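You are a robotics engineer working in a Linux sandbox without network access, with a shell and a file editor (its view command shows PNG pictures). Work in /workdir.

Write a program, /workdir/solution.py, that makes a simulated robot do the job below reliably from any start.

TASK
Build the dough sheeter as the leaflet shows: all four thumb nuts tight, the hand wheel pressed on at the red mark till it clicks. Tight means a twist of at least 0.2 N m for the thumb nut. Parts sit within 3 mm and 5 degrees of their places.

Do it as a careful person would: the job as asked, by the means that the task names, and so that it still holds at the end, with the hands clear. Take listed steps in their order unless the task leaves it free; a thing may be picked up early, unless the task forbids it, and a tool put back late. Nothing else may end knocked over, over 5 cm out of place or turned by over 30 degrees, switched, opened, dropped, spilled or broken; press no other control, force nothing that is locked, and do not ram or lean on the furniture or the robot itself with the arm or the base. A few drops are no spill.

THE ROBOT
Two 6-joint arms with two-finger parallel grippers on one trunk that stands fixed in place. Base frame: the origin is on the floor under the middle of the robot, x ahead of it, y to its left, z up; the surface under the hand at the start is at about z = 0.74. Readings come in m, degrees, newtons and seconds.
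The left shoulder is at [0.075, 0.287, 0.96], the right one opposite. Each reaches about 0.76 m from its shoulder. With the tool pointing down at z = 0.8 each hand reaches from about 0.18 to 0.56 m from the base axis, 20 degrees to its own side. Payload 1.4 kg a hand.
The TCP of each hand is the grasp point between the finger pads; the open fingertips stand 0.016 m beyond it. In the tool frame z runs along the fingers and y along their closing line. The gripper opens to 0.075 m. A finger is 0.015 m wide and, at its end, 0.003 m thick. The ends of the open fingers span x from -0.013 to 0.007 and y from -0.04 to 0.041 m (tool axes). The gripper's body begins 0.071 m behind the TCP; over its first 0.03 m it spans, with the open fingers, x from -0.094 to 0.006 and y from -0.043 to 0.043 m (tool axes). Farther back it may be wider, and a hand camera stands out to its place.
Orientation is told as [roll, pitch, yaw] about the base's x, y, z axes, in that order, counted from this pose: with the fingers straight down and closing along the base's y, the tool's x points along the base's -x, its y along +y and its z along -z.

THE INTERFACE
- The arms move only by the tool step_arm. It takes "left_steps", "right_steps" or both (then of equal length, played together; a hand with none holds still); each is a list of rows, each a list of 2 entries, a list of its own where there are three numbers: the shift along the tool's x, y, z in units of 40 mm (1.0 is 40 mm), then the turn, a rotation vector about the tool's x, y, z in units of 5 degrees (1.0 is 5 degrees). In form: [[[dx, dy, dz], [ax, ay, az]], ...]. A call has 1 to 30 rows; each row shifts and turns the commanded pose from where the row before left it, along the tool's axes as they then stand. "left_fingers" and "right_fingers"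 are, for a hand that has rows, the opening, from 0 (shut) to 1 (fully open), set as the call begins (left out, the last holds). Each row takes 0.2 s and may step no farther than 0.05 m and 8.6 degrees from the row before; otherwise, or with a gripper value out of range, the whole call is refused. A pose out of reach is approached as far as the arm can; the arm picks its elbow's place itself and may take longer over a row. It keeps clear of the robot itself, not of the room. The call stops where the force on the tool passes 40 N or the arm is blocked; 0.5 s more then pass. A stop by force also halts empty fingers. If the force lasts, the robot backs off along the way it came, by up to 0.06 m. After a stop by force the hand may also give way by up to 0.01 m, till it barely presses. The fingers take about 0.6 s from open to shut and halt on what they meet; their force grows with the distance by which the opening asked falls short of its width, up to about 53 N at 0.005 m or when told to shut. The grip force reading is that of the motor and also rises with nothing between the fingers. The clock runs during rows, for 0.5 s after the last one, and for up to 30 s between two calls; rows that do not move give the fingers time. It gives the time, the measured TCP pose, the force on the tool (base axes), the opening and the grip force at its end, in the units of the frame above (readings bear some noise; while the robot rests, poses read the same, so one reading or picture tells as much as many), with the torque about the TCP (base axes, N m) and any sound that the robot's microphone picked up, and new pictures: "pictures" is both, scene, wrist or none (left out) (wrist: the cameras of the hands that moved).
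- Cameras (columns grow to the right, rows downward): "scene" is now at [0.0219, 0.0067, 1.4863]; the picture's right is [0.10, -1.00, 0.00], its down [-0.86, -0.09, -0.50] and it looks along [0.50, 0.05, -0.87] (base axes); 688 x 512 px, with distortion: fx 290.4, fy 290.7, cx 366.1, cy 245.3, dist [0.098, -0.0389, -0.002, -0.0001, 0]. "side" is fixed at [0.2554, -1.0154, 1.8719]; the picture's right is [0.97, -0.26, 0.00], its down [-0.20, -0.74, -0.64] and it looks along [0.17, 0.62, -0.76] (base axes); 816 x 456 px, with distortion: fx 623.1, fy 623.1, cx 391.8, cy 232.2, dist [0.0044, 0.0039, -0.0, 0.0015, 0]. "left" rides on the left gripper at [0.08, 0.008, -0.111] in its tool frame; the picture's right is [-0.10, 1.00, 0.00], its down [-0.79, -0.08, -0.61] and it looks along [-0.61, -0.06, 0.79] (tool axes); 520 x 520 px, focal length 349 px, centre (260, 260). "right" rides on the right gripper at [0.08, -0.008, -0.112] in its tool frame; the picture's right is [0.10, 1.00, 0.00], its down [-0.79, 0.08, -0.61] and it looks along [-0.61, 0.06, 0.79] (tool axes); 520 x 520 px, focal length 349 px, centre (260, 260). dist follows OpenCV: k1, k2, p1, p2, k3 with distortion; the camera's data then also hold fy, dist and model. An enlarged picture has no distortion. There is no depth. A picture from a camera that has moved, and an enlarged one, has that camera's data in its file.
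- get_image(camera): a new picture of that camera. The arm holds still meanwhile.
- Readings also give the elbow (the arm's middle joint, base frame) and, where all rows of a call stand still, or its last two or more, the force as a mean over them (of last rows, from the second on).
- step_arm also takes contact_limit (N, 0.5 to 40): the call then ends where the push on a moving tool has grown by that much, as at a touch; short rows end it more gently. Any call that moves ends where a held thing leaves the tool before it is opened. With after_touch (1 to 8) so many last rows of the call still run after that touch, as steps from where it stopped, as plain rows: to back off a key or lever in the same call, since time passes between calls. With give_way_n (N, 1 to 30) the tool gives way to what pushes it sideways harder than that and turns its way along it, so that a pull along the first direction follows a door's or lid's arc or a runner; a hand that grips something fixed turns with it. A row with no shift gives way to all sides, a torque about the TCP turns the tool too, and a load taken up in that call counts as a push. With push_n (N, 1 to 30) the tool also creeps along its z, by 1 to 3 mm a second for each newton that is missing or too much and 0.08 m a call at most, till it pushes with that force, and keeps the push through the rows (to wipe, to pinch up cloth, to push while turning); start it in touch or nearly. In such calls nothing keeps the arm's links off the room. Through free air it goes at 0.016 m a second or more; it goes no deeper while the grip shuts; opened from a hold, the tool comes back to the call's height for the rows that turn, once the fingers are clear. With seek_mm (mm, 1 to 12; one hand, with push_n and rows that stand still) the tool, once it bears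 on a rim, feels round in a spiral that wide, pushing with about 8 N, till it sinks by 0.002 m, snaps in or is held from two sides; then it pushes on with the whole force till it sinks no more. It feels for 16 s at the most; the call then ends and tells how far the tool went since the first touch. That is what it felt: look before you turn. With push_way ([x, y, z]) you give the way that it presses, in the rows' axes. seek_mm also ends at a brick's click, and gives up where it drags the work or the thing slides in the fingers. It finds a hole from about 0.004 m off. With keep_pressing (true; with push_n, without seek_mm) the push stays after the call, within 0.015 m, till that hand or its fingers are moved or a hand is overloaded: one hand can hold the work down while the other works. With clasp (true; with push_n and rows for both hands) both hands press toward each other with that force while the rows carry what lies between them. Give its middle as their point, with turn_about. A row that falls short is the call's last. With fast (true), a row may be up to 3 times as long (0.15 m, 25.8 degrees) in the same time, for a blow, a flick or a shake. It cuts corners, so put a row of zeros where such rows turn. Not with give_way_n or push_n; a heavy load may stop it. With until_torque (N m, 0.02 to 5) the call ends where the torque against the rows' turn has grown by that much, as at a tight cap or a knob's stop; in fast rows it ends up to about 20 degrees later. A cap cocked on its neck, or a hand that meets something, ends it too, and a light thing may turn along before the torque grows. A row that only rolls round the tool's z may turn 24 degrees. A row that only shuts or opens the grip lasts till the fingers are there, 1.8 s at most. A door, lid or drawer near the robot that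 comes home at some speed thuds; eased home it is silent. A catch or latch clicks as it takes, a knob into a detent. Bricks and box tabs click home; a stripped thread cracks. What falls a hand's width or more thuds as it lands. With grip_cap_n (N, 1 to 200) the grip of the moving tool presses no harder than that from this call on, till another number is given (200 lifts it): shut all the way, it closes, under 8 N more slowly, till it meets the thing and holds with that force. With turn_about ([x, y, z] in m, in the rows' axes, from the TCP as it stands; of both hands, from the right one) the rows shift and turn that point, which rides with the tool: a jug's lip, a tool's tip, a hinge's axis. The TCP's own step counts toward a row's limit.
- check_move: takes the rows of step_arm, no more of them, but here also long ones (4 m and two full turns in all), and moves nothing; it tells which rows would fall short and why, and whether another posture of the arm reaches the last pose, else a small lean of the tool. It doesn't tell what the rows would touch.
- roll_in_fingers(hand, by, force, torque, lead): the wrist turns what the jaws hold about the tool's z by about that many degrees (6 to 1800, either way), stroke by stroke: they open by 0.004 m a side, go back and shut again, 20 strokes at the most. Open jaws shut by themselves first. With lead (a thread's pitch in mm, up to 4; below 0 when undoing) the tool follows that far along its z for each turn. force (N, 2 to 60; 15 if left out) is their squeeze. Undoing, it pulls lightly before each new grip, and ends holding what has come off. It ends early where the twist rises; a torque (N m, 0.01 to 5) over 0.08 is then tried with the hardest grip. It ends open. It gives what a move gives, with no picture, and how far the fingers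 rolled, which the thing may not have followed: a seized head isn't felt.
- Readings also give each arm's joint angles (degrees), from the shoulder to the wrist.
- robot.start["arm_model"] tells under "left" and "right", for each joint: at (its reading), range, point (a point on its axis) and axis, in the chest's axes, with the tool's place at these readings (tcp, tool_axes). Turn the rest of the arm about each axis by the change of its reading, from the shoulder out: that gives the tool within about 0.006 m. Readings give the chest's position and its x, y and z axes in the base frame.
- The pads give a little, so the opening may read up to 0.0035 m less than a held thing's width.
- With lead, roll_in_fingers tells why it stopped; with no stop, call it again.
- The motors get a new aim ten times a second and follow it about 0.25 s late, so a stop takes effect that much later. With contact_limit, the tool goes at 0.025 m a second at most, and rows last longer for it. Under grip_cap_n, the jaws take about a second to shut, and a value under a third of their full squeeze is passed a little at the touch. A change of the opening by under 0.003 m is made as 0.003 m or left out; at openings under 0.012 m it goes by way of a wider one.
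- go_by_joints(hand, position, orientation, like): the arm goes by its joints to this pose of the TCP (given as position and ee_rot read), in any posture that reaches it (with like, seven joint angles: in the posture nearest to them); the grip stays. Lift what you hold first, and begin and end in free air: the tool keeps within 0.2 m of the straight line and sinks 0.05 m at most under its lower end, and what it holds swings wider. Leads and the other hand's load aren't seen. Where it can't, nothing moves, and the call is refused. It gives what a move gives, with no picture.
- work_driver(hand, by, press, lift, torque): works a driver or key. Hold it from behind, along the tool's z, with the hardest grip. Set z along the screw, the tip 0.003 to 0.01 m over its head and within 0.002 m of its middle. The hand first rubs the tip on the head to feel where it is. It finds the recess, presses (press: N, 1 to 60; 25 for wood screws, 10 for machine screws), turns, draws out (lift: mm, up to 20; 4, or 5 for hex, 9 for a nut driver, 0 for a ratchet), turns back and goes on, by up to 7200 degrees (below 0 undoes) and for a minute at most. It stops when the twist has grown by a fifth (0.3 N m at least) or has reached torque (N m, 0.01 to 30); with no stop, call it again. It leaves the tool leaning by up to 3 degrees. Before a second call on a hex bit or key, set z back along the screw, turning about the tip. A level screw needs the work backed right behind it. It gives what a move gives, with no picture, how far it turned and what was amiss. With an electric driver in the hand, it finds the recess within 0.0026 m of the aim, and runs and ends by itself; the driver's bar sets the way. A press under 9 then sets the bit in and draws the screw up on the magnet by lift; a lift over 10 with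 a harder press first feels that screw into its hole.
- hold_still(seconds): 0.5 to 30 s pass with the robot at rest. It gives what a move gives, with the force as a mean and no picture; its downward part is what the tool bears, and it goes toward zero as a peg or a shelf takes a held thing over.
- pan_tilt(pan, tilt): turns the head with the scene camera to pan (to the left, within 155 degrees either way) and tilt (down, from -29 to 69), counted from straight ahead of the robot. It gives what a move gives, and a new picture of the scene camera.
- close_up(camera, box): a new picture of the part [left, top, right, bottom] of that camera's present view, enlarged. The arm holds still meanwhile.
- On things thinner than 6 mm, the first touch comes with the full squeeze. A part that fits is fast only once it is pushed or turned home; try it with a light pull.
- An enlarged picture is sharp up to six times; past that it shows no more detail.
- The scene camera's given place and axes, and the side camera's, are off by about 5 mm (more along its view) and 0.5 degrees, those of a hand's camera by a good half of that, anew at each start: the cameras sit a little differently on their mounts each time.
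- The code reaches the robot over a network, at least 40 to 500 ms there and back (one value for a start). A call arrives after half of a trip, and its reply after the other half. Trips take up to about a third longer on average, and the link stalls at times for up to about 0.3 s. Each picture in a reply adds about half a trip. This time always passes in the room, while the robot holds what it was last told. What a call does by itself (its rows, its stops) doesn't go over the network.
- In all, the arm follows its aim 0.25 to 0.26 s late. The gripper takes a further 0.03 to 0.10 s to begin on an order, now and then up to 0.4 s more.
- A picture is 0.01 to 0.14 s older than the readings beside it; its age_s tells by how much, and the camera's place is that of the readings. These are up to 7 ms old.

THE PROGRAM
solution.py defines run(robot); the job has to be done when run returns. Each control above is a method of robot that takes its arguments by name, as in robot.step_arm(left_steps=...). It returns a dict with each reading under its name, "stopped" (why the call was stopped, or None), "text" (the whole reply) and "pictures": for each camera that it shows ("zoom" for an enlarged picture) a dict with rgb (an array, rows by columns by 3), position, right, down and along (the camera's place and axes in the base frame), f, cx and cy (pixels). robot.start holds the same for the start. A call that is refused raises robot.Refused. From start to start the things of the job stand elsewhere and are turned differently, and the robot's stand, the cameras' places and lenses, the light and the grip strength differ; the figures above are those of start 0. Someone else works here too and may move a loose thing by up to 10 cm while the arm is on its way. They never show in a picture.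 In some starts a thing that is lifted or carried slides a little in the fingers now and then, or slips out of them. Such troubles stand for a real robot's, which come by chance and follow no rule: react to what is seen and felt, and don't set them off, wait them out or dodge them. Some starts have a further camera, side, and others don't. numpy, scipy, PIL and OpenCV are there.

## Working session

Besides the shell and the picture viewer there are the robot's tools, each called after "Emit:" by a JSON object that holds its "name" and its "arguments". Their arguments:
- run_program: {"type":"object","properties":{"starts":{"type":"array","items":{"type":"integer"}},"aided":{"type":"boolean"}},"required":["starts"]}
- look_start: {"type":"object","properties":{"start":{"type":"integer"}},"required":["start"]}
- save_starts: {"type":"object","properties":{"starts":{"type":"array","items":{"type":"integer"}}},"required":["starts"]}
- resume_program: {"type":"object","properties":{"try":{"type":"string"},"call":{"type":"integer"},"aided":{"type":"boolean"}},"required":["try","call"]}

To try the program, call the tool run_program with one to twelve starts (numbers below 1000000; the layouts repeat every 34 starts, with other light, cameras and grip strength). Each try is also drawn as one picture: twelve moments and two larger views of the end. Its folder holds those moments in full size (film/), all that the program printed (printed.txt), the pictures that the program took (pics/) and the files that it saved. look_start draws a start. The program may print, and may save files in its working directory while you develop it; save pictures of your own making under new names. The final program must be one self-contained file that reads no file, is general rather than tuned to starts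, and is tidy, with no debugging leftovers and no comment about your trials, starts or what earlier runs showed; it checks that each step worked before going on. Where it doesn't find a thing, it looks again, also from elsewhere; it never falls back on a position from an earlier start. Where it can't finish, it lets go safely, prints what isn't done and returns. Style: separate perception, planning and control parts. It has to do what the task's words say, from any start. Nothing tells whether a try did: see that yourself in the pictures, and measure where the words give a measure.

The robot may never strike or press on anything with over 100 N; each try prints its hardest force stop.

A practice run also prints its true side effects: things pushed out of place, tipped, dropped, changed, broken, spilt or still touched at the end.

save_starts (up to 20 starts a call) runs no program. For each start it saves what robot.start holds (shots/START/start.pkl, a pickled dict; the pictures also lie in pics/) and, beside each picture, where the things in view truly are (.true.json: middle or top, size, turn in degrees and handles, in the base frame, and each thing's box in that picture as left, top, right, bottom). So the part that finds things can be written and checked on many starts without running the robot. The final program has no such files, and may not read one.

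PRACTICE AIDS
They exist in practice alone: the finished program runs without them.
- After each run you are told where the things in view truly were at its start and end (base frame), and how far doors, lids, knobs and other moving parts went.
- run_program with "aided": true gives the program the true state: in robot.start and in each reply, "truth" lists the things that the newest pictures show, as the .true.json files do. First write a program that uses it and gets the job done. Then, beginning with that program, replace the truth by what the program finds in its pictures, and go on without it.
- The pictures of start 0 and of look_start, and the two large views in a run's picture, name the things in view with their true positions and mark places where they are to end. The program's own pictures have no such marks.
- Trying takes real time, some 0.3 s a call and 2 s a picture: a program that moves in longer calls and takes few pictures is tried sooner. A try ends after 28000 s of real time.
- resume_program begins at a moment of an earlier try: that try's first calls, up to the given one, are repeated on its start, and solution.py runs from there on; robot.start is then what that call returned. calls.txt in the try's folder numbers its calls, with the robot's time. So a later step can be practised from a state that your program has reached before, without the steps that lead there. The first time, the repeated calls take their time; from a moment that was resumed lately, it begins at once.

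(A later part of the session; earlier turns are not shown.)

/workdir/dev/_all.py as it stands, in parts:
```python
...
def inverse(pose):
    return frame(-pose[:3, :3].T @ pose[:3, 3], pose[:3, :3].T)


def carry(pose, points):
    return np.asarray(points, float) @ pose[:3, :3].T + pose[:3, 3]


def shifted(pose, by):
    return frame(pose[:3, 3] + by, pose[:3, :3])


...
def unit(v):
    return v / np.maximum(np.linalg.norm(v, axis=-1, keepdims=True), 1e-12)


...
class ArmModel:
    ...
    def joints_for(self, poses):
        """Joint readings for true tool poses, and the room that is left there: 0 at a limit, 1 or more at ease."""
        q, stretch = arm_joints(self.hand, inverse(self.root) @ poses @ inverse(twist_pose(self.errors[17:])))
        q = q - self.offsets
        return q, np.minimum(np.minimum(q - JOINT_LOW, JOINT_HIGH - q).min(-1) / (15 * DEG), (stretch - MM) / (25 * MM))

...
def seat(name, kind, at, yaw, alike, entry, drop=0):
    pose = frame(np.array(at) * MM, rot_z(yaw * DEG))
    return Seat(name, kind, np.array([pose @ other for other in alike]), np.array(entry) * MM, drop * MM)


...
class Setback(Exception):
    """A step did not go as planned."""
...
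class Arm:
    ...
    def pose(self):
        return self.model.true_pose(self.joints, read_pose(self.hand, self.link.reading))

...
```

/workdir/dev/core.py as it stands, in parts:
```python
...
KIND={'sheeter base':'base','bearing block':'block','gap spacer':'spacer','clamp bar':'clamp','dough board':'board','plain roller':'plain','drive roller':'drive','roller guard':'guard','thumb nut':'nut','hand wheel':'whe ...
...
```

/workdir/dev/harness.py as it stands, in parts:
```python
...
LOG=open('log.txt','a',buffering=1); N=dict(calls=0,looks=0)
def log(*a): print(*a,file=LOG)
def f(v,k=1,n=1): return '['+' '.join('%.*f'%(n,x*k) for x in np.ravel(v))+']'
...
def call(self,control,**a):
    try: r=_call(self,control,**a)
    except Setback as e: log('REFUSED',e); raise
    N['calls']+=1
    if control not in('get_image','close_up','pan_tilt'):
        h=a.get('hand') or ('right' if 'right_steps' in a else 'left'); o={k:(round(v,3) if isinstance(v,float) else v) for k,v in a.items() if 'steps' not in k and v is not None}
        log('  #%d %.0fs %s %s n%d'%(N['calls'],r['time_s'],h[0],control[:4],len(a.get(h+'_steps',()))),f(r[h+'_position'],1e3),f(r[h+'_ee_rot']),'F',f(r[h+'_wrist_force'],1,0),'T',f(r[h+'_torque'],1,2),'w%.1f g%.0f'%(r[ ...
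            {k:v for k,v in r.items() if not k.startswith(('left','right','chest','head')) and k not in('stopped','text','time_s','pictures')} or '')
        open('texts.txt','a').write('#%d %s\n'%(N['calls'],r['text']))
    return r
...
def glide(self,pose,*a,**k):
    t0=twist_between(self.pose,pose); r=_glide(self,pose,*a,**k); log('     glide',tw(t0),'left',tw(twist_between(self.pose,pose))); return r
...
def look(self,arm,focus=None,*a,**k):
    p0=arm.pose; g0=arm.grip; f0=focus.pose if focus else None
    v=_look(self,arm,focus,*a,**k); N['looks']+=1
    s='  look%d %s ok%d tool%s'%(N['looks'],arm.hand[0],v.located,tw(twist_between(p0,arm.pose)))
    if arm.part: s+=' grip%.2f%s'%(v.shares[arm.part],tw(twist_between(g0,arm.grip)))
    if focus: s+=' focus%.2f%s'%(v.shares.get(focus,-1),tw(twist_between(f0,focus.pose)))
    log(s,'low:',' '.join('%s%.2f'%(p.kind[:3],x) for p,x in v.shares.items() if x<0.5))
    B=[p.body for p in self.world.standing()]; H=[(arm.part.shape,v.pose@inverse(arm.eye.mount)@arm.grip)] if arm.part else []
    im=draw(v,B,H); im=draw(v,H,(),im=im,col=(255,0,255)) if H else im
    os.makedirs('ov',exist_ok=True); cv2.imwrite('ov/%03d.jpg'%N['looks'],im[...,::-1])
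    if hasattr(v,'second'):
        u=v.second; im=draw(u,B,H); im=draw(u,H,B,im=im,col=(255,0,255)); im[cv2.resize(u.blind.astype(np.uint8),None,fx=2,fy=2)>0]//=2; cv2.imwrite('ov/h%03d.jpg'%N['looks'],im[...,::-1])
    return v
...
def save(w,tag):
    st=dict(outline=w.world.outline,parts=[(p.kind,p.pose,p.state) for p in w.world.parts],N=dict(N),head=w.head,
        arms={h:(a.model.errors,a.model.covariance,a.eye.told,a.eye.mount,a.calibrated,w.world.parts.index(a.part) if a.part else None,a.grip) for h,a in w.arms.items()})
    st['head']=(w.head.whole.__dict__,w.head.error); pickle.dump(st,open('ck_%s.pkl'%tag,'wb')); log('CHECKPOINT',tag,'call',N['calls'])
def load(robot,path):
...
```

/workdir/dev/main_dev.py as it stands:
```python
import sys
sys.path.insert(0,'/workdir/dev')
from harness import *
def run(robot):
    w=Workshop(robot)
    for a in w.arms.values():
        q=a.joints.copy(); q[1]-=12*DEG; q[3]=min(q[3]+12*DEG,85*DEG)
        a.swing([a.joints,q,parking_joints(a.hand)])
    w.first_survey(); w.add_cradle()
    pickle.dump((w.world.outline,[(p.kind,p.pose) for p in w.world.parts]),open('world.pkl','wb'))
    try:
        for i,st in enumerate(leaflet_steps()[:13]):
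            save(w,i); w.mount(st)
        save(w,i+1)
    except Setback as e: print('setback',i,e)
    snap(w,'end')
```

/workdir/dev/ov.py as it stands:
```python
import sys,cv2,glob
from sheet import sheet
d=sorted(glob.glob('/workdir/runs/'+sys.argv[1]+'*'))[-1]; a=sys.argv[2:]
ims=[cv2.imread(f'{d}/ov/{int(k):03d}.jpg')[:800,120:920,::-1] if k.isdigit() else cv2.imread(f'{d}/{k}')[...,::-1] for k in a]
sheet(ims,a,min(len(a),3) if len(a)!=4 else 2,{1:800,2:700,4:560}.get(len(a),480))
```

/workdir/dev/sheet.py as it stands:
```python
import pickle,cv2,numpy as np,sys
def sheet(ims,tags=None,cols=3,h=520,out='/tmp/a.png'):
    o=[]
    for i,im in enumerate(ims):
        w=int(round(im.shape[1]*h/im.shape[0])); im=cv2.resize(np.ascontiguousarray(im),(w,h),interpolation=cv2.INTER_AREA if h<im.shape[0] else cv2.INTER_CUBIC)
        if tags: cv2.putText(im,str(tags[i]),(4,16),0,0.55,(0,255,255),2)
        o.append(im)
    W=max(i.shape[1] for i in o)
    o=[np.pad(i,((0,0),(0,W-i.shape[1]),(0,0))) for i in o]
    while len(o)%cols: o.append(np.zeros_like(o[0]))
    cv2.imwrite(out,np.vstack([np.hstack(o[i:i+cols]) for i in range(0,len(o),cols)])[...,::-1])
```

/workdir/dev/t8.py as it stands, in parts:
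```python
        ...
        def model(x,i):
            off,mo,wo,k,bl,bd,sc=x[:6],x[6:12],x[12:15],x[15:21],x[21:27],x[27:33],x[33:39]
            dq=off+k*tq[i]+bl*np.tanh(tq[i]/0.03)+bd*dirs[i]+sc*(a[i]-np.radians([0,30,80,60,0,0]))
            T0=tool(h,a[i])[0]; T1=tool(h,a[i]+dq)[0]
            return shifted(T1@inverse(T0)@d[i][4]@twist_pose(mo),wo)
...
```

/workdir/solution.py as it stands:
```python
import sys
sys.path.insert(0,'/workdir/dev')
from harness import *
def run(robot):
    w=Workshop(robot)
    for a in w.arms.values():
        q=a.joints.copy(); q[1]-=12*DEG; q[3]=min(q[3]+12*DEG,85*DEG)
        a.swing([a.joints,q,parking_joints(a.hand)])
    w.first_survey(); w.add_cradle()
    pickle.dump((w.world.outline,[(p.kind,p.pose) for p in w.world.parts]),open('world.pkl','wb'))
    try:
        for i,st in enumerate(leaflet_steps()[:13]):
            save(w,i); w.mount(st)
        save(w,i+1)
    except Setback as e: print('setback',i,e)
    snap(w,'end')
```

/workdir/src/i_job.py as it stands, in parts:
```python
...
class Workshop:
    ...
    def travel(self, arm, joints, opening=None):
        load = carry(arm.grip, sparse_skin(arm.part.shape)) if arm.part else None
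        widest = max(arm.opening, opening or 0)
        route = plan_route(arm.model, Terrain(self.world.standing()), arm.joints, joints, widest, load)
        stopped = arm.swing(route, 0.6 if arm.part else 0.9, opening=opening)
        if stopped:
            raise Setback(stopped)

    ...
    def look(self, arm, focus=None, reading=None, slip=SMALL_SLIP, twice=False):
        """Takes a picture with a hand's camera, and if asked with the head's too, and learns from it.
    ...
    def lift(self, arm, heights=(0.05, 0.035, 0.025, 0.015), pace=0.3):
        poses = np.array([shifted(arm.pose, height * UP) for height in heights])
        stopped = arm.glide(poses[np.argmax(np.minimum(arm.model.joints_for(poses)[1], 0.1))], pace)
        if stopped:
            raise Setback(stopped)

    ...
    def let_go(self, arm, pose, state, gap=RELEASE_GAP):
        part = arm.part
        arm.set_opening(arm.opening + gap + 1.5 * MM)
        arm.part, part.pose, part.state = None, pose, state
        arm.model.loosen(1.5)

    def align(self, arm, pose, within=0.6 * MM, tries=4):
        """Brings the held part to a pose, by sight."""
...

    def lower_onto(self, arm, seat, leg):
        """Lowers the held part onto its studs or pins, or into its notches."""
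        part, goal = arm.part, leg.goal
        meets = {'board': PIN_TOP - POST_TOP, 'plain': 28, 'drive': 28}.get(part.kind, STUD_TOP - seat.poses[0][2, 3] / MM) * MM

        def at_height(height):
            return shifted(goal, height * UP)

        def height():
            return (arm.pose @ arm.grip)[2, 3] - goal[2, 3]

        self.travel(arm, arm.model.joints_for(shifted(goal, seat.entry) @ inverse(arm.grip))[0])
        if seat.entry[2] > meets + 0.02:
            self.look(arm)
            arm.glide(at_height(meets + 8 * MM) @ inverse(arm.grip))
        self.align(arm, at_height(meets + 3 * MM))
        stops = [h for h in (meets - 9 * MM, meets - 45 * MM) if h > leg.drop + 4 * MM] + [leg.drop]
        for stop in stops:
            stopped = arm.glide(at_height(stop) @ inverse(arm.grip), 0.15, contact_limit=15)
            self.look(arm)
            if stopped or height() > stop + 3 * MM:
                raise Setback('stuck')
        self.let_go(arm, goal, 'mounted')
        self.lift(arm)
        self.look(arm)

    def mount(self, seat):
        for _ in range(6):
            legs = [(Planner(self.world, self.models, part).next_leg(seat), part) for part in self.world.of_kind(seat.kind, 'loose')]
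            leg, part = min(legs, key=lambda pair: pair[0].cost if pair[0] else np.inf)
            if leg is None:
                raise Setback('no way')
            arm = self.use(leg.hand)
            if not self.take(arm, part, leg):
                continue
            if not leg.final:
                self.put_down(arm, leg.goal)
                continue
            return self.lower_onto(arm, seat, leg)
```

```bash
cd /workdir; git add -A src dev solution.py >/dev/null 2>&1; git commit -qm "pipeline first steps" 2>&1 | tail -1; tail -42 runs/011_start11/log.txt | cut -c1-230
```

```text
bash: line 68: git: command not found
  #168 272s l step n18 [69.1 498.1 1001.3] [-0.1 -1.4 87.0] F [-0 0 0] T [-0.02 0.00 -0.01] w31.0 g0   
CALIBRATE right
  #169 276s r step n18 [401.2 -221.5 963.1] [0.2 -8.1 9.9] F [-2 -2 -0] T [0.00 0.02 0.01] w75.1 g0 {'right_fingers': 1.0}  
  #171 280s r step n12 [440.0 -80.1 959.5] [-0.1 -15.1 69.6] F [-1 -1 -0] T [0.01 0.02 -0.06] w75.1 g0 {'right_fingers': 1.0}  
  #173 285s r step n22 [461.5 -279.1 939.7] [-0.2 -19.8 -54.2] F [1 -0 0] T [-0.01 0.04 -0.03] w75.1 g0 {'right_fingers': 1.0}  
  look56 r ok1 tool[9.3 13.3 0.3][1.4 0.8 -3.9] low: 
  look57 r ok1 tool[0.4 -0.9 -0.2][-0.1 -0.1 -0.2] low: lea0.45
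  look58 r ok1 tool[1.9 3.0 0.3][0.3 -0.1 0.1] low: 
TAKE right spacer[392 -213 740] cost1.4 drop17 final1 grasp[-2 0 19][0.31 0.00 -0.95]
  #175 295s r step n13 [382.1 -228.8 828.6] [-2.3 -19.8 9.7] F [2 -0 -1] T [0.00 0.01 0.00] w38.0 g0 {'right_fingers': 0.507}  
  look59 r ok1 tool[-1.2 -1.6 0.7][-0.1 0.1 -0.2] focus0.94[-0.9 0.5 -0.0][-0.0 -0.0 0.1] low: 
  #177 297s r step n7 [382.8 -226.1 774.9] [-2.0 -19.4 10.4] F [-0 -0 0] T [0.02 0.04 -0.02] w38.0 g0   
     glide [0.1 2.7 -54.4][0.3 0.2 0.8] left [-0.3 0.4 -1.2][0.1 -0.2 0.1]
  look60 r ok1 tool[0.7 0.5 -0.1][0.1 0.1 -0.0] focus0.90[0.7 0.1 -0.0][-0.0 -0.0 0.0] low: 
  #179 300s r step n5 [382.8 -225.5 758.0] [-2.0 -19.8 10.5] F [-1 0 7] T [-0.10 0.07 -0.03] w38.0 g0   
     glide [-0.3 0.0 -17.1][-0.1 -0.3 0.1] left [-0.2 -0.5 -0.2][-0.2 0.1 -0.0]
  #180 301s r step n1 [382.7 -226.2 758.3] [-2.3 -19.8 10.6] F [1 -1 2] T [-0.02 0.07 0.02] w23.0 g55 {'right_fingers': 0.0}  
  #181 303s r step n7 [381.4 -226.5 805.3] [-2.2 -19.5 10.7] F [-0 -0 -2] T [-0.02 -0.01 0.00] w23.0 g55   
     glide [0.0 0.0 50.0][0.0 0.0 0.0] left [1.1 0.0 3.2][-0.0 -0.3 -0.1]
  look61 r ok1 tool[-0.7 0.1 0.2][0.0 0.1 -0.1] grip0.87[-0.5 0.2 0.8][0.2 -0.5 0.0] low: 
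LOWER_ONTO right gap spacer at the red mark cost1.4 drop17 final1 grasp[-2 0 19][0.31 0.00 -0.95]
  #183 308s r step n17 [384.8 69.7 900.2] [-0.1 -19.4 0.8] F [-2 -1 -1] T [0.00 -0.02 -0.02] w23.0 g55   
  look62 r ok1 tool[-0.8 0.1 -1.1][0.1 0.2 0.3] grip0.80[-0.3 -0.1 0.4][1.1 -0.4 -0.1] low: 
  #185 309s r step n1 [388.1 68.6 893.4] [0.4 -19.4 -0.2] F [1 1 -0] T [0.01 0.00 -0.01] w23.0 g54   
     glide [2.1 -0.9 -6.5][0.8 0.1 -0.7] left [-1.3 0.2 0.3][0.3 0.2 0.2]
  #186 310s r step n1 [387.5 68.6 892.4] [0.5 -19.2 -0.2] F [1 1 -1] T [-0.01 0.02 0.01] w23.0 g55   
     glide [-1.3 0.2 0.3][0.3 0.2 0.2] left [-0.6 0.2 1.3][0.2 -0.1 0.2]
  #187 311s r step n1 [386.7 69.3 894.2] [0.8 -19.4 -0.3] F [-2 -1 -2] T [0.03 -0.01 0.01] w23.0 g55   
     glide [-0.6 0.2 1.3][0.2 -0.1 0.2] left [0.2 -0.5 -0.5][-0.0 0.2 0.2]
  #188 312s r step n1 [387.2 68.7 893.4] [1.0 -19.3 -0.3] F [1 2 -1] T [-0.03 0.02 0.00] w23.0 g55   
     glide [0.2 -0.5 -0.5][-0.0 0.2 0.2] left [-0.3 0.2 0.2][-0.2 0.0 0.1]
  look63 r ok1 tool[-0.2 0.0 -0.4][0.0 -0.0 0.1] grip0.82[-0.1 0.0 0.2][-0.0 0.0 -0.1] low: pla0.48
  #190 313s r step n1 [387.2 68.8 895.1] [0.9 -19.3 -0.3] F [-2 -3 -1] T [-0.04 0.01 -0.04] w23.0 g56   
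     glide [-0.2 0.1 0.8][-0.2 0.1 -0.0] left [-0.3 0.0 -0.9][-0.1 0.1 0.0]
  #191 314s r step n1 [386.7 68.7 894.6] [0.8 -19.2 -0.2] F [-0 0 -1] T [0.01 -0.02 -0.02] w23.0 g55   
     glide [-0.3 0.0 -0.9][-0.1 0.1 0.0] left [0.2 0.1 -0.4][-0.0 -0.0 -0.0]
  look64 r ok1 tool[0.1 -0.1 -0.0][0.0 -0.1 -0.0] grip0.82[-0.1 0.0 0.1][0.0 -0.1 -0.0] low: 
  #193 316s r step n5 [386.8 68.6 888.2] [1.0 -19.5 -0.3] F [0 0 9] T [0.00 -0.02 -0.01] w23.0 g55 {'contact_limit': 15}  
     glide [0.0 0.3 -12.3][-0.0 0.1 -0.0] left [-0.0 0.5 -5.9][-0.2 0.4 -0.0]
  look65 r ok1 tool[0.3 0.3 0.7][0.1 -0.1 -0.0] grip0.82[-0.1 -0.0 0.1][0.0 -0.5 -0.0] low: 
SETBACK in lower_onto stuck
SETBACK in mount stuck
```

```bash
cd /workdir; python3 dev/ov.py 011_start11 64 65; ls runs/011_start11; grep -n CHECK runs/011_start11/log.txt
```

```text
calls.txt
ck_0.pkl
ck_1.pkl
ck_2.pkl
ck_3.pkl
ck_4.pkl
ck_5.pkl
ck_6.pkl
end.jpg
film
film.png
log.txt
ov
pics
printed.txt
solution.py
texts.txt
world.pkl
3:CHECKPOINT 0 call 11
60:CHECKPOINT 1 call 47
104:CHECKPOINT 2 call 74
140:CHECKPOINT 3 call 99
177:CHECKPOINT 4 call 124
208:CHECKPOINT 5 call 145
243:CHECKPOINT 6 call 167
```

View /tmp/a.png

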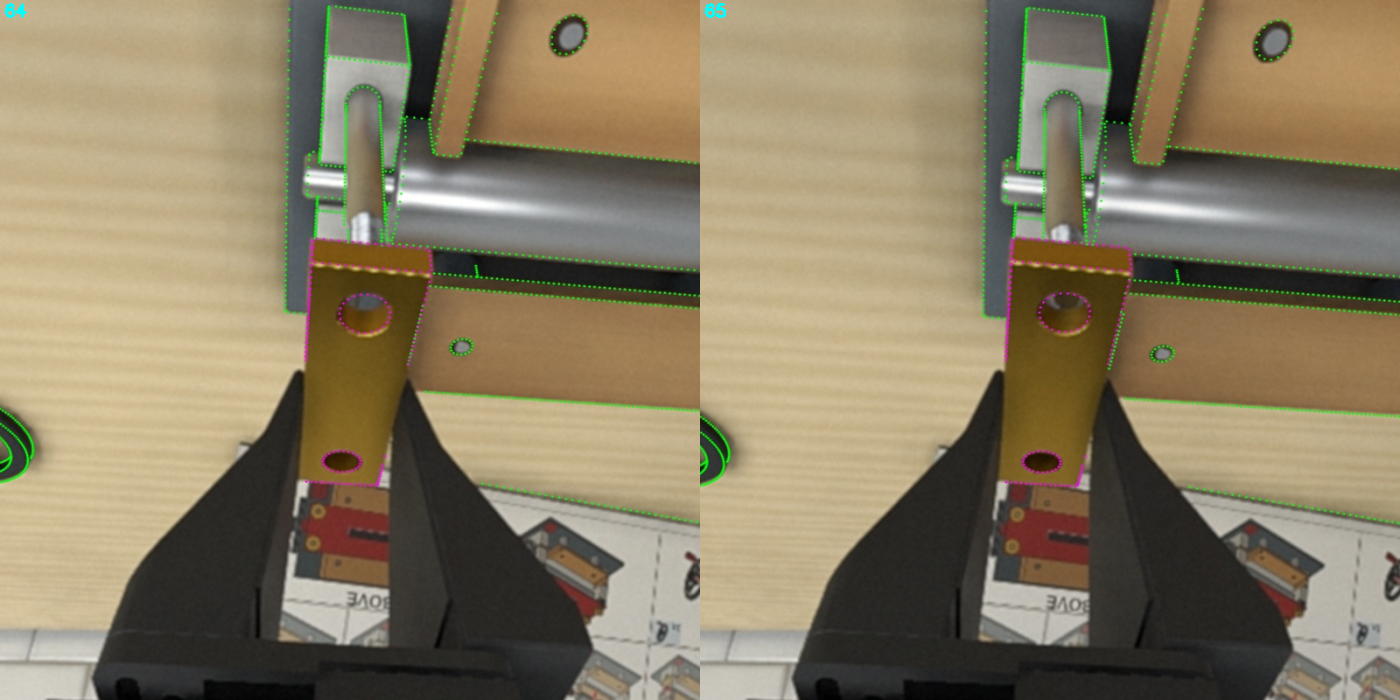

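```bash
cd /workdir; python3 -c "
import json,glob
f=sorted(glob.glob('shots/11/pics/*.true.json'))
print(f)
d=json.load(open(f[0]))
print([k for k in d])
for t in d['things'][:4]: print(t)
"; ls runs/011_start11/pics | head -8; ls runs/011_start11/pics | wc -l; du -sh runs; df -h /workdir | tail -1; sed -n 208,242p runs/011_start11/log.txt | cut -c1-200
```

```text
['shots/11/pics/000_left.true.json', 'shots/11/pics/000_right.true.json', 'shots/11/pics/000_scene.true.json', 'shots/11/pics/000_side.true.json']
['time_s', 'things']
{'name': 'sheeter base', 'centre': [0.398, 0.169, 0.804], 'size': [0.26, 0.18, 0.128], 'yaw': -94.0, 'tilt': 0, 'foot_top_z': [0.74, 0.868], 'box': [158, 105, 407, 269]}
{'name': 'bearing block', 'centre': [0.357, -0.041, 0.758], 'size': [0.024, 0.08, 0.036], 'yaw': -142.0, 'tilt': 0, 'foot_top_z': [0.74, 0.776], 'box': [63, 138, 129, 209]}
{'name': 'bearing block', 'centre': [0.273, -0.241, 0.758], 'size': [0.024, 0.08, 0.036], 'yaw': -122.0, 'tilt': 0, 'foot_top_z': [0.74, 0.776]}
{'name': 'bearing block', 'centre': [0.333, -0.136, 0.758], 'size': [0.024, 0.08, 0.036], 'yaw': -79.0, 'tilt': 0, 'foot_top_z': [0.74, 0.776], 'box': [0, 119, 47, 202]}
000_left.json
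000_left.png
000_right.json
000_right.png
000_scene.json
000_scene.png
000_side.json
000_side.png
172
475M	runs
/dev/vda        252G  2.0G   80G   3% /
CHECKPOINT 5 call 145
MOUNT gap spacer away from the red mark
TAKE left spacer[442 -97 740] cost1.5 drop18 final1 grasp[-3 0 19][0.42 0.00 -0.91]
  #146 239s l step n20 [424.9 -120.3 833.3] [-0.9 -25.9 -1.0] F [-1 2 0] T [-0.02 0.02 -0.03] w37.8 g0 {'left_fingers': 0.507}  
  look47 l ok1 tool[-0.8 0.2 -0.5][0.1 0.2 -0.1] focus0.89[0.2 0.1 -0.0][0.0 0.0 0.1] low: 
  #148 242s l step n7 [430.0 -117.4 778.0] [-0.9 -26.3 -0.4] F [0 -0 -0] T [0.03 -0.01 -0.02] w37.8 g0   
     glide [4.1 2.5 -55.8][0.1 -0.6 0.4] left [-1.3 -0.4 -0.6][0.1 -0.1 -0.2]
  look48 l ok1 tool[-0.6 -0.2 -0.1][0.0 0.1 -0.1] focus0.93[0.5 0.6 -0.0][0.0 0.0 -0.0] low: 
  #150 244s l step n5 [429.8 -117.0 760.8] [-1.0 -26.8 -0.3] F [-0 -1 1] T [-0.01 0.02 -0.01] w37.8 g0   
     glide [-0.2 0.3 -16.6][0.1 -0.2 -0.2] left [-0.1 -0.1 0.6][0.2 0.3 -0.2]
  #151 245s l step n1 [430.0 -117.3 761.1] [-0.7 -26.7 -0.9] F [0 -2 2] T [-0.05 0.06 0.01] w37.8 g0   
     glide [-0.1 -0.1 0.6][0.2 0.3 -0.2] left [-0.4 0.2 0.3][-0.1 0.2 0.2]
  #152 246s l step n1 [430.5 -117.7 761.0] [-1.1 -26.8 -0.6] F [1 -2 2] T [0.06 0.10 0.02] w23.0 g55 {'left_fingers': 0.0}  
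  #153 248s l step n7 [428.8 -116.4 807.7] [-0.5 -26.4 -0.9] F [-2 1 -2] T [-0.04 0.02 0.00] w23.0 g55   
     glide [0.0 0.0 50.0][0.0 0.0 0.0] left [1.8 -1.0 3.2][-0.5 -0.4 0.0]
  look49 l ok1 tool[0.2 0.9 -1.1][0.1 0.1 0.1] grip0.85[-0.7 0.1 0.6][-0.2 -0.2 0.0] low: 
LOWER_ONTO left gap spacer away from the red mark cost1.5 drop18 final1 grasp[-3 0 19][0.42 0.00 -0.91]
  #155 254s l step n21 [404.7 273.4 899.0] [0.2 -25.8 -4.3] F [2 -0 -0] T [0.03 0.05 -0.01] w23.0 g55   
  look50 l ok1 tool[0.3 -0.1 -0.2][0.1 -0.0 -0.1] grip0.84[0.0 0.1 -0.1][-0.6 -0.2 0.1] low: 
  #157 255s l step n1 [403.4 274.2 892.2] [-0.5 -26.4 -3.8] F [1 0 -1] T [0.03 0.03 0.02] w23.0 g55   
     glide [-1.3 0.5 -7.0][-0.7 -0.2 0.2] left [-0.0 -0.2 -0.2][-0.0 0.3 -0.0]
  look51 l ok1 tool[0.2 -0.3 0.1][-0.0 -0.0 -0.0] grip0.85[0.0 0.0 -0.0][-0.0 0.1 0.0] low: 
  #159 257s l step n5 [403.8 274.4 880.5] [-0.9 -26.2 -3.7] F [0 0 -1] T [0.01 0.02 -0.02] w23.0 g55 {'contact_limit': 15}  
     glide [-0.2 0.0 -12.3][-0.1 0.3 -0.0] left [-0.6 -0.2 -0.6][0.3 0.0 0.1]
  look52 l ok1 tool[0.2 -0.1 0.2][-0.0 -0.0 -0.0] grip0.86[0.1 -0.0 0.1][0.0 0.0 0.0] low: lea0.47
  #161 260s l step n9 [404.3 273.4 844.8] [-0.8 -26.4 -3.8] F [1 -1 -1] T [0.00 -0.02 -0.03] w23.0 g54 {'contact_limit': 15}  
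     glide [-0.8 0.0 -36.7][0.3 0.1 0.1] left [-1.3 0.9 -1.0][0.2 0.3 0.2]
  look53 l ok1 tool[0.3 0.4 0.1][0.0 -0.0 0.0] grip0.83[-0.1 0.1 0.0][-0.0 0.1 -0.0] low: lea0.43
  #163 263s l step n6 [404.1 273.6 826.3] [-0.3 -26.3 -3.7] F [0 -0 -1] T [-0.02 0.02 0.00] w23.0 g55 {'contact_limit': 15}  
     glide [-1.7 0.5 -18.7][0.2 0.2 0.1] left [-1.5 0.2 -0.2][-0.3 0.1 -0.2]
  look54 l ok1 tool[0.3 0.2 0.1][-0.0 -0.1 0.0] grip0.88[-0.1 -0.0 0.2][0.0 -0.1 -0.1] low: lea0.28
  #165 265s l step n1 [404.5 274.4 826.2] [-0.4 -26.3 -3.6] F [1 0 -0] T [0.00 -0.01 -0.01] w31.0 g0 {'left_fingers': 0.42}  
  #166 267s l step n7 [404.2 274.4 875.7] [-0.4 -26.2 -3.6] F [0 -0 -1] T [0.02 0.02 0.00] w31.0 g0   
     glide [0.0 0.0 50.0][0.0 0.0 0.0] left [0.7 0.1 0.6][-0.0 -0.1 0.0]
  look55 l ok1 tool[-0.5 0.0 -0.2][0.0 0.1 0.2] low: 
```

```bash
cd /workdir; cp -r src /tmp/src_v1; python3 - <<'E'
import re
p='src/i_job.py'; s=open(p).read()
a=s.index("    def lower_onto"); b=s.index("    def mount(self")
s=s[:a]+'''    def lower_onto(self, arm, seat, leg):
        """Lowers the held part onto its studs or pins, or into its notches."""
        part, goal = arm.part, leg.goal
        meets = {'board': PIN_TOP - POST_TOP, 'plain': 28, 'drive': 28}.get(part.kind, STUD_TOP - seat.poses[0][2, 3] / MM) * MM
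        offset = np.zeros(3)

        def at_height(height):
            return shifted(goal, offset + height * UP)

        def height():
            return (arm.pose @ arm.grip)[2, 3] - goal[2, 3] - offset[2]

        self.travel(arm, arm.model.joints_for(shifted(goal, seat.entry) @ inverse(arm.grip))[0])
        if seat.entry[2] > meets + 0.02:
            self.look(arm)
            arm.glide(at_height(meets + 8 * MM) @ inverse(arm.grip))
        for k in range(5):
            self.align(arm, at_height(meets + 4 * MM))
            for stop in [h for h in (meets - 11 * MM, meets - 45 * MM) if h > leg.drop + 4 * MM] + [leg.drop]:
                stopped = arm.glide(at_height(stop) @ inverse(arm.grip), 0.15, contact_limit=15)
                view = self.look(arm)
                if stopped or height() > stop + 3 * MM:
                    break
            else:
                break
            ray = (arm.pose @ arm.grip)[:3, 3] - view.pose[:3, 3]
            offset += ray / ray[2] * (height() - meets + 0.5 * MM)
            print('stuck', seat.name, offset / MM)
            arm.glide(at_height(meets + 4 * MM) @ inverse(arm.grip))
        else:
            raise Setback('stuck')
        self.let_go(arm, goal, 'mounted')
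        self.lift(arm)
        self.look(arm)

'''+s[b:]
open(p,'w').write(s)
p='dev/harness.py'; s=open(p).read()
s=s.replace("    N['calls']+=1\n","    N['calls']+=1\n    if r.get('truth') and control=='get_image': TRUTH[:]=r['truth']\n")
s=s.replace("not in('stopped','text','time_s','pictures')","not in('stopped','text','time_s','pictures','truth')")
s=s.replace("def log(*a)","TRUTH=[]\ndef log(*a)")
s=s.replace("    log(s,'low:'","""    P=arm.part or focus or N.get('last')
    if P is not None and TRUTH and not isinstance(P,dict):
        c=carry(arm.pose@arm.grip if arm.part else P.pose,(P.shape.low+P.shape.high)/2)
        T=[t for t in TRUTH if KIND.get(t['name'])==P.kind]
        if T: t=min(T,key=lambda t:np.linalg.norm(t['centre']-c)); s+=' EST-TRUE%s ray%s'%(f(c-t['centre'],1e3),f(unit(c-v.pose[:3,3]),1,2))+(' tilt%s'%t['tilt'] if t.get('tilt') else '')
    N['last']=P
    log(s,'low:'""")
s=s.replace("N=dict(N),head","N={k:v for k,v in N.items() if k!='last'},head")
open(p,'w').write(s)
E
cp dev/main_dev.py solution.py; cat dev/main_dev.py | head -3
```

```text
import sys
sys.path.insert(0,'/workdir/dev')
from harness import *
```

Emit:
{"name": "run_program", "arguments": {"starts": [11], "aided": true}}

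```text
start 11: the program ran to its end; ended at 341 s after 210 calls; force stops 0; side effects: none; picture: runs/012_start11/film.png
truly, at the start (base frame, m): sheeter base middle [0.398, 0.169, 0.804], turned -94.0 degrees; bearing block middle [0.357, -0.041, 0.758], turned -142.0 degrees; bearing block middle [0.273, -0.241, 0.758], turned -122.0 degrees; bearing block middle [0.333, -0.136, 0.758], turned -79.0 degrees; bearing block middle [0.275, -0.335, 0.758], turned 142.0 degrees; gap spacer middle [0.382, -0.228, 0.744], turned 96.0 degrees; clamp bar middle [0.528, -0.347, 0.748], turned 144.0 degrees; dough board middle [0.55, 0.235, 0.749], turned -90.0 degrees; gap spacer middle [0.434, -0.112, 0.744], turned -92.0 degrees; clamp bar middle [0.396, -0.338, 0.748], turned -21.0 degrees; dough board middle [0.55, 0.025, 0.749], turned -90.0 degrees; plain roller middle [0.383, 0.447, 0.766], turned -85.0 degrees; drive roller middle [0.404, 0.371, 0.766], turned -85.0 degrees; roller guard middle [0.451, 0.597, 0.754], turned -150.0 degrees; thumb nut middle [0.229, 0.336, 0.747], turned 165.0 degrees; thumb nut middle [0.265, 0.2, 0.747], turned -74.0 degrees
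truly, at the end (base frame, m): sheeter base middle [0.398, 0.169, 0.804], turned -94.0 degrees; bearing block middle [0.405, 0.274, 0.77], turned -95.0 degrees; bearing block middle [0.273, -0.241, 0.758], turned -122.0 degrees; bearing block middle [0.39, 0.065, 0.77], turned -94.0 degrees; bearing block middle [0.275, -0.335, 0.758], turned 142.0 degrees; gap spacer middle [0.39, 0.064, 0.792], turned 85.0 degrees; clamp bar middle [0.528, -0.347, 0.748], turned 144.0 degrees; dough board middle [0.454, 0.164, 0.801], turned 86.0 degrees; gap spacer middle [0.406, 0.273, 0.792], turned -94.0 degrees; clamp bar middle [0.396, -0.338, 0.748], turned -21.0 degrees; dough board middle [0.342, 0.173, 0.801], turned -94.0 degrees; plain roller middle [0.398, 0.168, 0.78], turned 176.0 degrees; drive roller middle [0.404, 0.371, 0.766], turned -85.0 degrees; roller guard middle [0.451, 0.597, 0.754], turned -150.0 degrees; thumb nut middle [0.229, 0.336, 0.747], turned 165.0 degrees; thumb nut middle [0.265, 0.2, 0.747], turned -74.0 degrees
setback 7 the grip closed on something else
```

```bash
cd /workdir; grep -E "EST|MOUNT|LOWER|TAKE" runs/012_start11/log.txt | sed -E 's/tool\[[^]]*\]\[[^]]*\]//; s/low:.*//' | cut -c1-150 | sed -n 1,200p | awk '{ $1=$1 };1' | sed -E 's/(grip|focus)([0-9.]+)\[([^]]*)\]\[[^]]*\]/\1\2[\3]/'; tail -14 runs/012_start11/log.txt | cut -c1-200
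```

```text
MOUNT lower bearing block away from the red mark
TAKE left block[365 -27 740] cost1.5 drop21 final1 grasp[-14 -0 38][-0.31 0.00 -0.95]
look4 l ok1 focus0.88[-0.1 0.1 0.0] EST-TRUE[8.1 14.2 0.0] ray[0.27 -0.41 -0.87]
look5 l ok1 focus0.82[0.2 -0.1 0.0] EST-TRUE[8.3 14.1 0.0] ray[0.35 -0.54 -0.76]
look6 l ok1 grip0.77[0.5 0.3 0.2] EST-TRUE[8.4 15.4 -0.3] ray[0.38 -0.58 -0.72]
LOWER_ONTO left lower bearing block away from the red mark cost1.5 drop21 final1 grasp[-14 -0 38][-0.31 0.00 -0.95]
look7 l ok1 grip0.83[0.1 -0.2 -0.1] EST-TRUE[5.6 15.1 -0.6] ray[0.69 -0.11 -0.72] tilt1
look8 l ok1 grip0.82[0.0 0.0 -0.0] EST-TRUE[6.2 14.0 -0.1] ray[0.69 -0.10 -0.72]
look9 l ok1 grip0.83[0.0 -0.0 0.0] EST-TRUE[5.6 14.0 -0.9] ray[0.69 -0.10 -0.72]
look10 l ok1 grip0.78[0.1 -0.0 0.0] EST-TRUE[5.5 15.1 -0.7] ray[0.69 -0.10 -0.72]
look11 l ok1 grip0.88[-0.0 -0.0 -0.4] EST-TRUE[5.4 15.7 -0.6] ray[0.69 -0.10 -0.72]
look12 l ok1 EST-TRUE[6.4 14.7 0.0] ray[0.50 -0.07 -0.86]
MOUNT lower bearing block at the red mark
TAKE left block[342 -122 740] cost1.5 drop21 final1 grasp[14 0 38][0.31 0.00 -0.95]
look13 l ok1 focus0.87[0.2 0.2 0.0] EST-TRUE[9.1 14.7 0.0] ray[0.50 0.05 -0.86]
look14 l ok1 focus0.81[0.0 0.2 0.0] EST-TRUE[9.1 14.8 0.0] ray[0.64 0.07 -0.76]
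look15 l ok1 grip0.80[-1.0 -0.4 0.8] EST-TRUE[10.1 13.8 -0.4] ray[0.70 0.08 -0.71]
LOWER_ONTO left lower bearing block at the red mark cost1.5 drop21 final1 grasp[14 0 38][0.31 0.00 -0.95]
look16 l ok1 grip0.82[-0.0 0.4 -0.1] EST-TRUE[9.0 14.5 -0.5] ray[0.70 -0.10 -0.71]
look17 l ok1 grip0.82[-0.0 -0.0 -0.0] EST-TRUE[8.4 14.8 -0.5] ray[0.69 -0.11 -0.71]
look18 l ok1 grip0.82[0.0 -0.0 0.0] EST-TRUE[8.2 15.2 -1.2] ray[0.69 -0.12 -0.72] tilt1
look19 l ok1 grip0.74[0.1 -0.1 -0.1] EST-TRUE[7.6 14.0 -0.4] ray[0.69 -0.11 -0.72]
look20 l ok1 grip0.83[0.1 -0.0 -0.3] EST-TRUE[8.2 15.1 -0.6] ray[0.69 -0.11 -0.71] tilt1
look21 l ok1 EST-TRUE[7.4 14.2 0.0] ray[0.50 -0.08 -0.86]
MOUNT plain roller
TAKE left plain[387 462 766] cost2.3 drop0 final1 grasp[-1 0 7][0.00 0.00 -1.00]
look22 l ok1 focus0.91[0.1 0.4 -0.0] EST-TRUE[4.0 15.5 -0.0] ray[0.40 -0.01 -0.92] tilt90
look23 l ok1 focus0.92[0.1 -0.7 0.0] EST-TRUE[4.1 14.7 -0.0] ray[0.52 -0.01 -0.85] tilt90
look24 l ok1 grip0.80[0.0 -0.0 -0.2] EST-TRUE[3.0 14.8 0.0] ray[0.58 -0.01 -0.82] tilt90
LOWER_ONTO left plain roller cost2.3 drop0 final1 grasp[-1 0 7][0.00 0.00 -1.00]
look25 l ok1 grip0.90[0.0 0.1 0.1] EST-TRUE[7.2 17.1 -0.7] ray[-0.10 -0.58 -0.81] tilt89
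look26 l ok1 grip0.80[-0.8 -0.1 -0.9] EST-TRUE[6.9 16.1 -0.1] ray[-0.10 -0.57 -0.81] tilt89
look27 l ok1 grip0.79[-0.1 0.0 0.1] EST-TRUE[6.0 15.8 -0.0] ray[-0.10 -0.57 -0.82] tilt90
look28 l ok1 grip0.86[0.0 0.0 0.0] EST-TRUE[6.3 16.0 0.3] ray[-0.10 -0.56 -0.82] tilt90
look29 l ok1 grip0.87[0.0 0.0 -0.1] EST-TRUE[6.7 15.9 0.7] ray[-0.10 -0.56 -0.82] tilt90
look30 l ok1 EST-TRUE[6.4 16.0 0.0] ray[-0.08 -0.43 -0.90] tilt90
MOUNT far dough board
TAKE left board[556 251 740] cost1.3 drop1 final1 grasp[-13 0 18][0.17 0.00 -0.98]
look31 l ok1 focus0.93[0.6 -0.1 0.0] EST-TRUE[6.6 15.9 0.0] ray[0.04 0.54 -0.84]
look32 l ok1 focus0.94[0.7 -0.6 0.1] EST-TRUE[7.3 15.3 0.2] ray[0.05 0.68 -0.73]
look33 l ok1 grip0.92[0.6 -0.0 -0.4] EST-TRUE[8.1 15.7 0.8] ray[0.05 0.73 -0.68] tilt1
LOWER_ONTO left far dough board cost1.3 drop1 final1 grasp[-13 0 18][0.17 0.00 -0.98]
look34 l ok1 grip0.85[0.2 0.2 -0.7] EST-TRUE[6.7 17.1 -0.3] ray[-0.10 -0.72 -0.69]
look35 l ok1 grip0.83[0.0 0.0 -0.1] EST-TRUE[6.5 16.5 0.1] ray[-0.10 -0.72 -0.69]
look36 l ok1 grip0.83[-0.1 -0.2 0.5] EST-TRUE[6.3 16.5 -0.4] ray[-0.10 -0.72 -0.69]
look37 l ok1 EST-TRUE[6.3 16.2 0.0] ray[-0.07 -0.58 -0.81]
MOUNT near dough board
TAKE left board[558 41 740] cost1.6 drop1 final1 grasp[4 -0 19][-0.59 0.00 -0.81]
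look38 l ok1 focus0.76[-0.5 -0.1 -0.0] EST-TRUE[7.4 15.9 -0.0] ray[-0.05 -0.74 -0.67]
look39 l ok1 focus0.80[0.6 0.1 0.0] EST-TRUE[7.9 16.0 -0.0] ray[-0.04 -0.89 -0.45]
look40 l ok1 grip0.84[1.1 0.0 -0.8] EST-TRUE[8.7 17.0 -0.8] ray[-0.05 -0.93 -0.37]
LOWER_ONTO left near dough board cost1.6 drop1 final1 grasp[4 -0 19][-0.59 0.00 -0.81]
look41 l ok1 grip0.83[-0.1 0.0 0.2] EST-TRUE[7.0 15.6 -1.3] ray[-0.13 -0.92 -0.37] tilt1
look42 l ok1 grip0.85[0.2 -0.0 -0.4] EST-TRUE[7.2 15.1 -1.1] ray[-0.12 -0.92 -0.37]
look43 l ok1 grip0.80[0.0 -0.1 0.1] EST-TRUE[6.9 14.9 -1.3] ray[-0.12 -0.92 -0.37]
look44 l ok1 EST-TRUE[6.5 14.7 0.0] ray[-0.11 -0.78 -0.61]
MOUNT gap spacer away from the red mark
TAKE left spacer[442 -97 740] cost1.5 drop18 final1 grasp[-3 0 19][0.42 0.00 -0.91]
look45 l ok1 focus0.90[0.0 0.1 -0.0] EST-TRUE[8.5 15.0 -0.0] ray[0.63 -0.05 -0.77]
look46 l ok1 focus0.94[0.8 0.6 -0.1] EST-TRUE[9.2 15.6 -0.1] ray[0.78 -0.06 -0.62]
look47 l ok1 grip0.80[-1.3 0.0 1.1] EST-TRUE[10.6 15.4 -0.6] ray[0.83 -0.07 -0.55]
LOWER_ONTO left gap spacer away from the red mark cost1.5 drop18 final1 grasp[-3 0 19][0.42 0.00 -0.91]
look48 l ok1 grip0.78[-0.1 -0.1 0.2] EST-TRUE[7.3 14.6 -1.3] ray[0.83 -0.11 -0.55] tilt1
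look49 l ok1 grip0.82[-0.0 0.0 0.1] EST-TRUE[7.6 14.5 -2.2] ray[0.83 -0.11 -0.55] tilt1
look50 l ok1 grip0.83[-0.0 -0.0 -0.0] EST-TRUE[7.2 14.6 -2.1] ray[0.83 -0.11 -0.55]
look51 l ok1 grip0.78[0.0 -0.0 0.1] EST-TRUE[7.8 15.0 -1.5] ray[0.83 -0.11 -0.55]
look52 l ok1 grip0.81[-0.1 0.0 0.1] EST-TRUE[7.9 15.1 -1.8] ray[0.83 -0.11 -0.55]
look53 l ok1 grip0.84[-0.1 -0.0 0.1] EST-TRUE[8.2 14.5 -2.0] ray[0.83 -0.11 -0.54]
look54 l ok1 EST-TRUE[5.4 15.7 0.0] ray[0.64 -0.08 -0.76]
MOUNT gap spacer at the red mark
look55 r ok1 EST-TRUE[5.4 15.7 0.0] ray[0.16 0.87 -0.47]
look56 r ok1 EST-TRUE[5.4 15.7 0.0] ray[-0.00 0.87 -0.49]
look57 r ok1 EST-TRUE[5.4 15.7 0.0] ray[0.01 0.89 -0.45]
TAKE right spacer[392 -213 740] cost1.4 drop17 final1 grasp[-2 0 19][0.31 0.00 -0.95]
look58 r ok1 focus0.95[-0.7 0.5 -0.0] EST-TRUE[9.0 15.6 -0.0] ray[0.56 0.11 -0.82]
look59 r ok1 focus0.92[0.6 0.1 0.0] EST-TRUE[9.7 15.7 -0.0] ray[0.70 0.13 -0.71]
look60 r ok1 grip0.85[-0.6 0.1 1.2] EST-TRUE[11.0 16.0 0.2] ray[0.74 0.13 -0.66]
LOWER_ONTO right gap spacer at the red mark cost1.4 drop17 final1 grasp[-2 0 19][0.31 0.00 -0.95]
look61 r ok1 grip0.78[-0.3 -0.1 0.5] EST-TRUE[9.7 15.2 -1.0] ray[0.75 0.01 -0.66] tilt1
look62 r ok1 grip0.84[0.0 0.0 0.1] EST-TRUE[9.8 15.3 -1.0] ray[0.75 0.02 -0.66] tilt2
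look63 r ok1 grip0.82[-0.1 0.0 0.1] EST-TRUE[9.9 16.0 -1.4] ray[0.75 0.03 -0.66] tilt2
look64 r ok1 grip0.78[-0.1 0.0 0.2] EST-TRUE[9.7 15.3 -1.5] ray[0.75 0.02 -0.66] tilt2
look65 r ok1 grip0.81[-0.1 -0.0 0.2] EST-TRUE[10.4 15.3 -2.0] ray[0.75 0.02 -0.66] tilt2
look66 r ok1 grip0.79[-0.0 0.1 0.2] EST-TRUE[9.7 15.6 -1.7] ray[0.76 0.03 -0.65] tilt2
look67 r ok1 EST-TRUE[7.4 15.2 0.0] ray[0.58 0.02 -0.82]
MOUNT upper bearing block away from the red mark
TAKE left block[283 -228 740] cost0.7 drop0 final1 grasp[19 -0 38][-0.52 0.00 -0.86]
look68 l ok1 focus0.89[-0.1 -0.2 -0.0] EST-TRUE[9.8 13.2 -0.0] ray[0.58 -0.41 -0.70]
look69 l ok1 focus0.69[0.6 0.2 -0.0] EST-TRUE[10.4 13.5 -0.0] ray[0.65 -0.46 -0.60]
  #201 333s l step n5 [249.8 -237.8 853.3] [-1.0 -32.4 -32.0] F [-1 3 0] T [-0.03 0.01 0.01] w38.0 g0 {'left_fingers': 0.507}  
  look68 l ok1 tool[-0.4 0.3 -0.2][0.1 0.1 -0.1] focus0.89[-0.1 -0.2 -0.0][-0.0 -0.0 -0.1] EST-TRUE[9.8 13.2 -0.0] ray[0.58 -0.41 -0.70] low: 
  #203 335s l step n7 [251.2 -237.8 820.5] [-0.9 -32.2 -31.6] F [0 -2 1] T [-0.01 -0.03 0.00] w38.0 g0   
     glide [2.2 -0.1 -55.1][0.0 -0.2 0.5] left [0.6 -0.1 -22.4][-0.1 -0.3 0.1]
  look69 l ok1 tool[-0.4 0.1 -0.4][0.1 0.0 -0.1] focus0.69[0.6 0.2 -0.0][0.0 0.0 0.1] EST-TRUE[10.4 13.5 -0.0] ray[0.65 -0.46 -0.60] low: 
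  #205 337s l step n7 [251.4 -237.4 819.0] [-0.9 -32.2 -31.6] F [0 -0 0] T [0.03 -0.02 0.01] w38.0 g0   
     glide [1.7 -0.0 -37.9][-0.2 -0.3 0.3] left [1.5 -0.4 -36.4][-0.2 -0.3 0.3]
  #206 338s l step n6 [251.4 -237.4 818.9] [-0.9 -32.2 -31.6] F [-0 -1 0] T [0.03 -0.01 -0.02] w38.0 g0   
     glide [1.5 -0.4 -36.4][-0.2 -0.3 0.3] left [1.4 -0.4 -36.4][-0.2 -0.3 0.3]
  #207 339s l step n6 [251.4 -237.4 818.9] [-0.9 -32.2 -31.6] F [0 0 -0] T [0.03 0.01 -0.01] w38.0 g0   
     glide [1.4 -0.4 -36.4][-0.2 -0.3 0.3] left [1.4 -0.4 -36.4][-0.2 -0.3 0.3]
  #208 340s l step n1 [252.2 -237.7 818.7] [-0.8 -32.5 -31.6] F [1 -4 -1] T [0.01 -0.03 -0.02] w0.0 g42 {'left_fingers': 0.0}  
SETBACK in take the grip closed on something else
SETBACK in mount the grip closed on something else
```

```bash
cd /workdir; awk '/^#203 /,/^#205 /' runs/012_start11/texts.txt | cut -c1-600 | head -30; grep -n CHECK runs/012_start11/log.txt | tail -2; python3 dev/ov.py 012_start11 end.jpg film/$(ls runs/012_start11/film | tail -1); ls runs/012_start11/film
```

```text
#203 time_s: 334.8
left_position: [0.2512, -0.2378, 0.8205]
left_ee_rot: [-0.9, -32.2, -31.6]
left_wrist_force: [0.2, -1.8, 1.4]
left_torque: [-0.01, -0.03, 0.0]
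left_gripper_width: 0.038
left_grasp_force: 0.1
left_joint angles: [73.7, 60.2, 0.0, 52.7, 41.5, 110.2, 37.2]
left_elbow: [0.1299, 0.0608, 1.091]
left hand out of reach, approached as far as the arm can: row 5 (row 5: the arm would meet the robot's body; short by 0.011 m and 0.0 degrees)
right_position: [0.0715, -0.5, 1.0022]
right_ee_rot: [-0.4, -0.8, -86.9]
right_wrist_force: [-0.6, 0.0, 1.3]
right_torque: [0.0, 0.03, 0.01]
right_gripper_width: 0.031
right_grasp_force: 0.1
right_joint angles: [-86.5, -6.6, 0.0, 105.6, 80.2, 90.4, 0.4]
right_elbow: [0.0589, -0.2899, 1.222]
left joints allow a turn about the tool's z of: [70.0, -80.0]
chest position: [0.0, 0.0001, 0.96]
chest axes: [[1.0, 0.0, 0.0], [0.0, 1.0, 0.0], [0.0, 0.0, 1.0]]
head pan, tilt: [8.0, 56.1]
#205 time_s: 336.6
234:CHECKPOINT 6 call 162
290:CHECKPOINT 7 call 198
00_0s.png
01_34s.png
02_57s.png
03_80s.png
04_99s.png
05_121s.png
06_153s.png
07_185s.png
08_220s.png
09_259s.png
10_310s.png
11_341s.png
```

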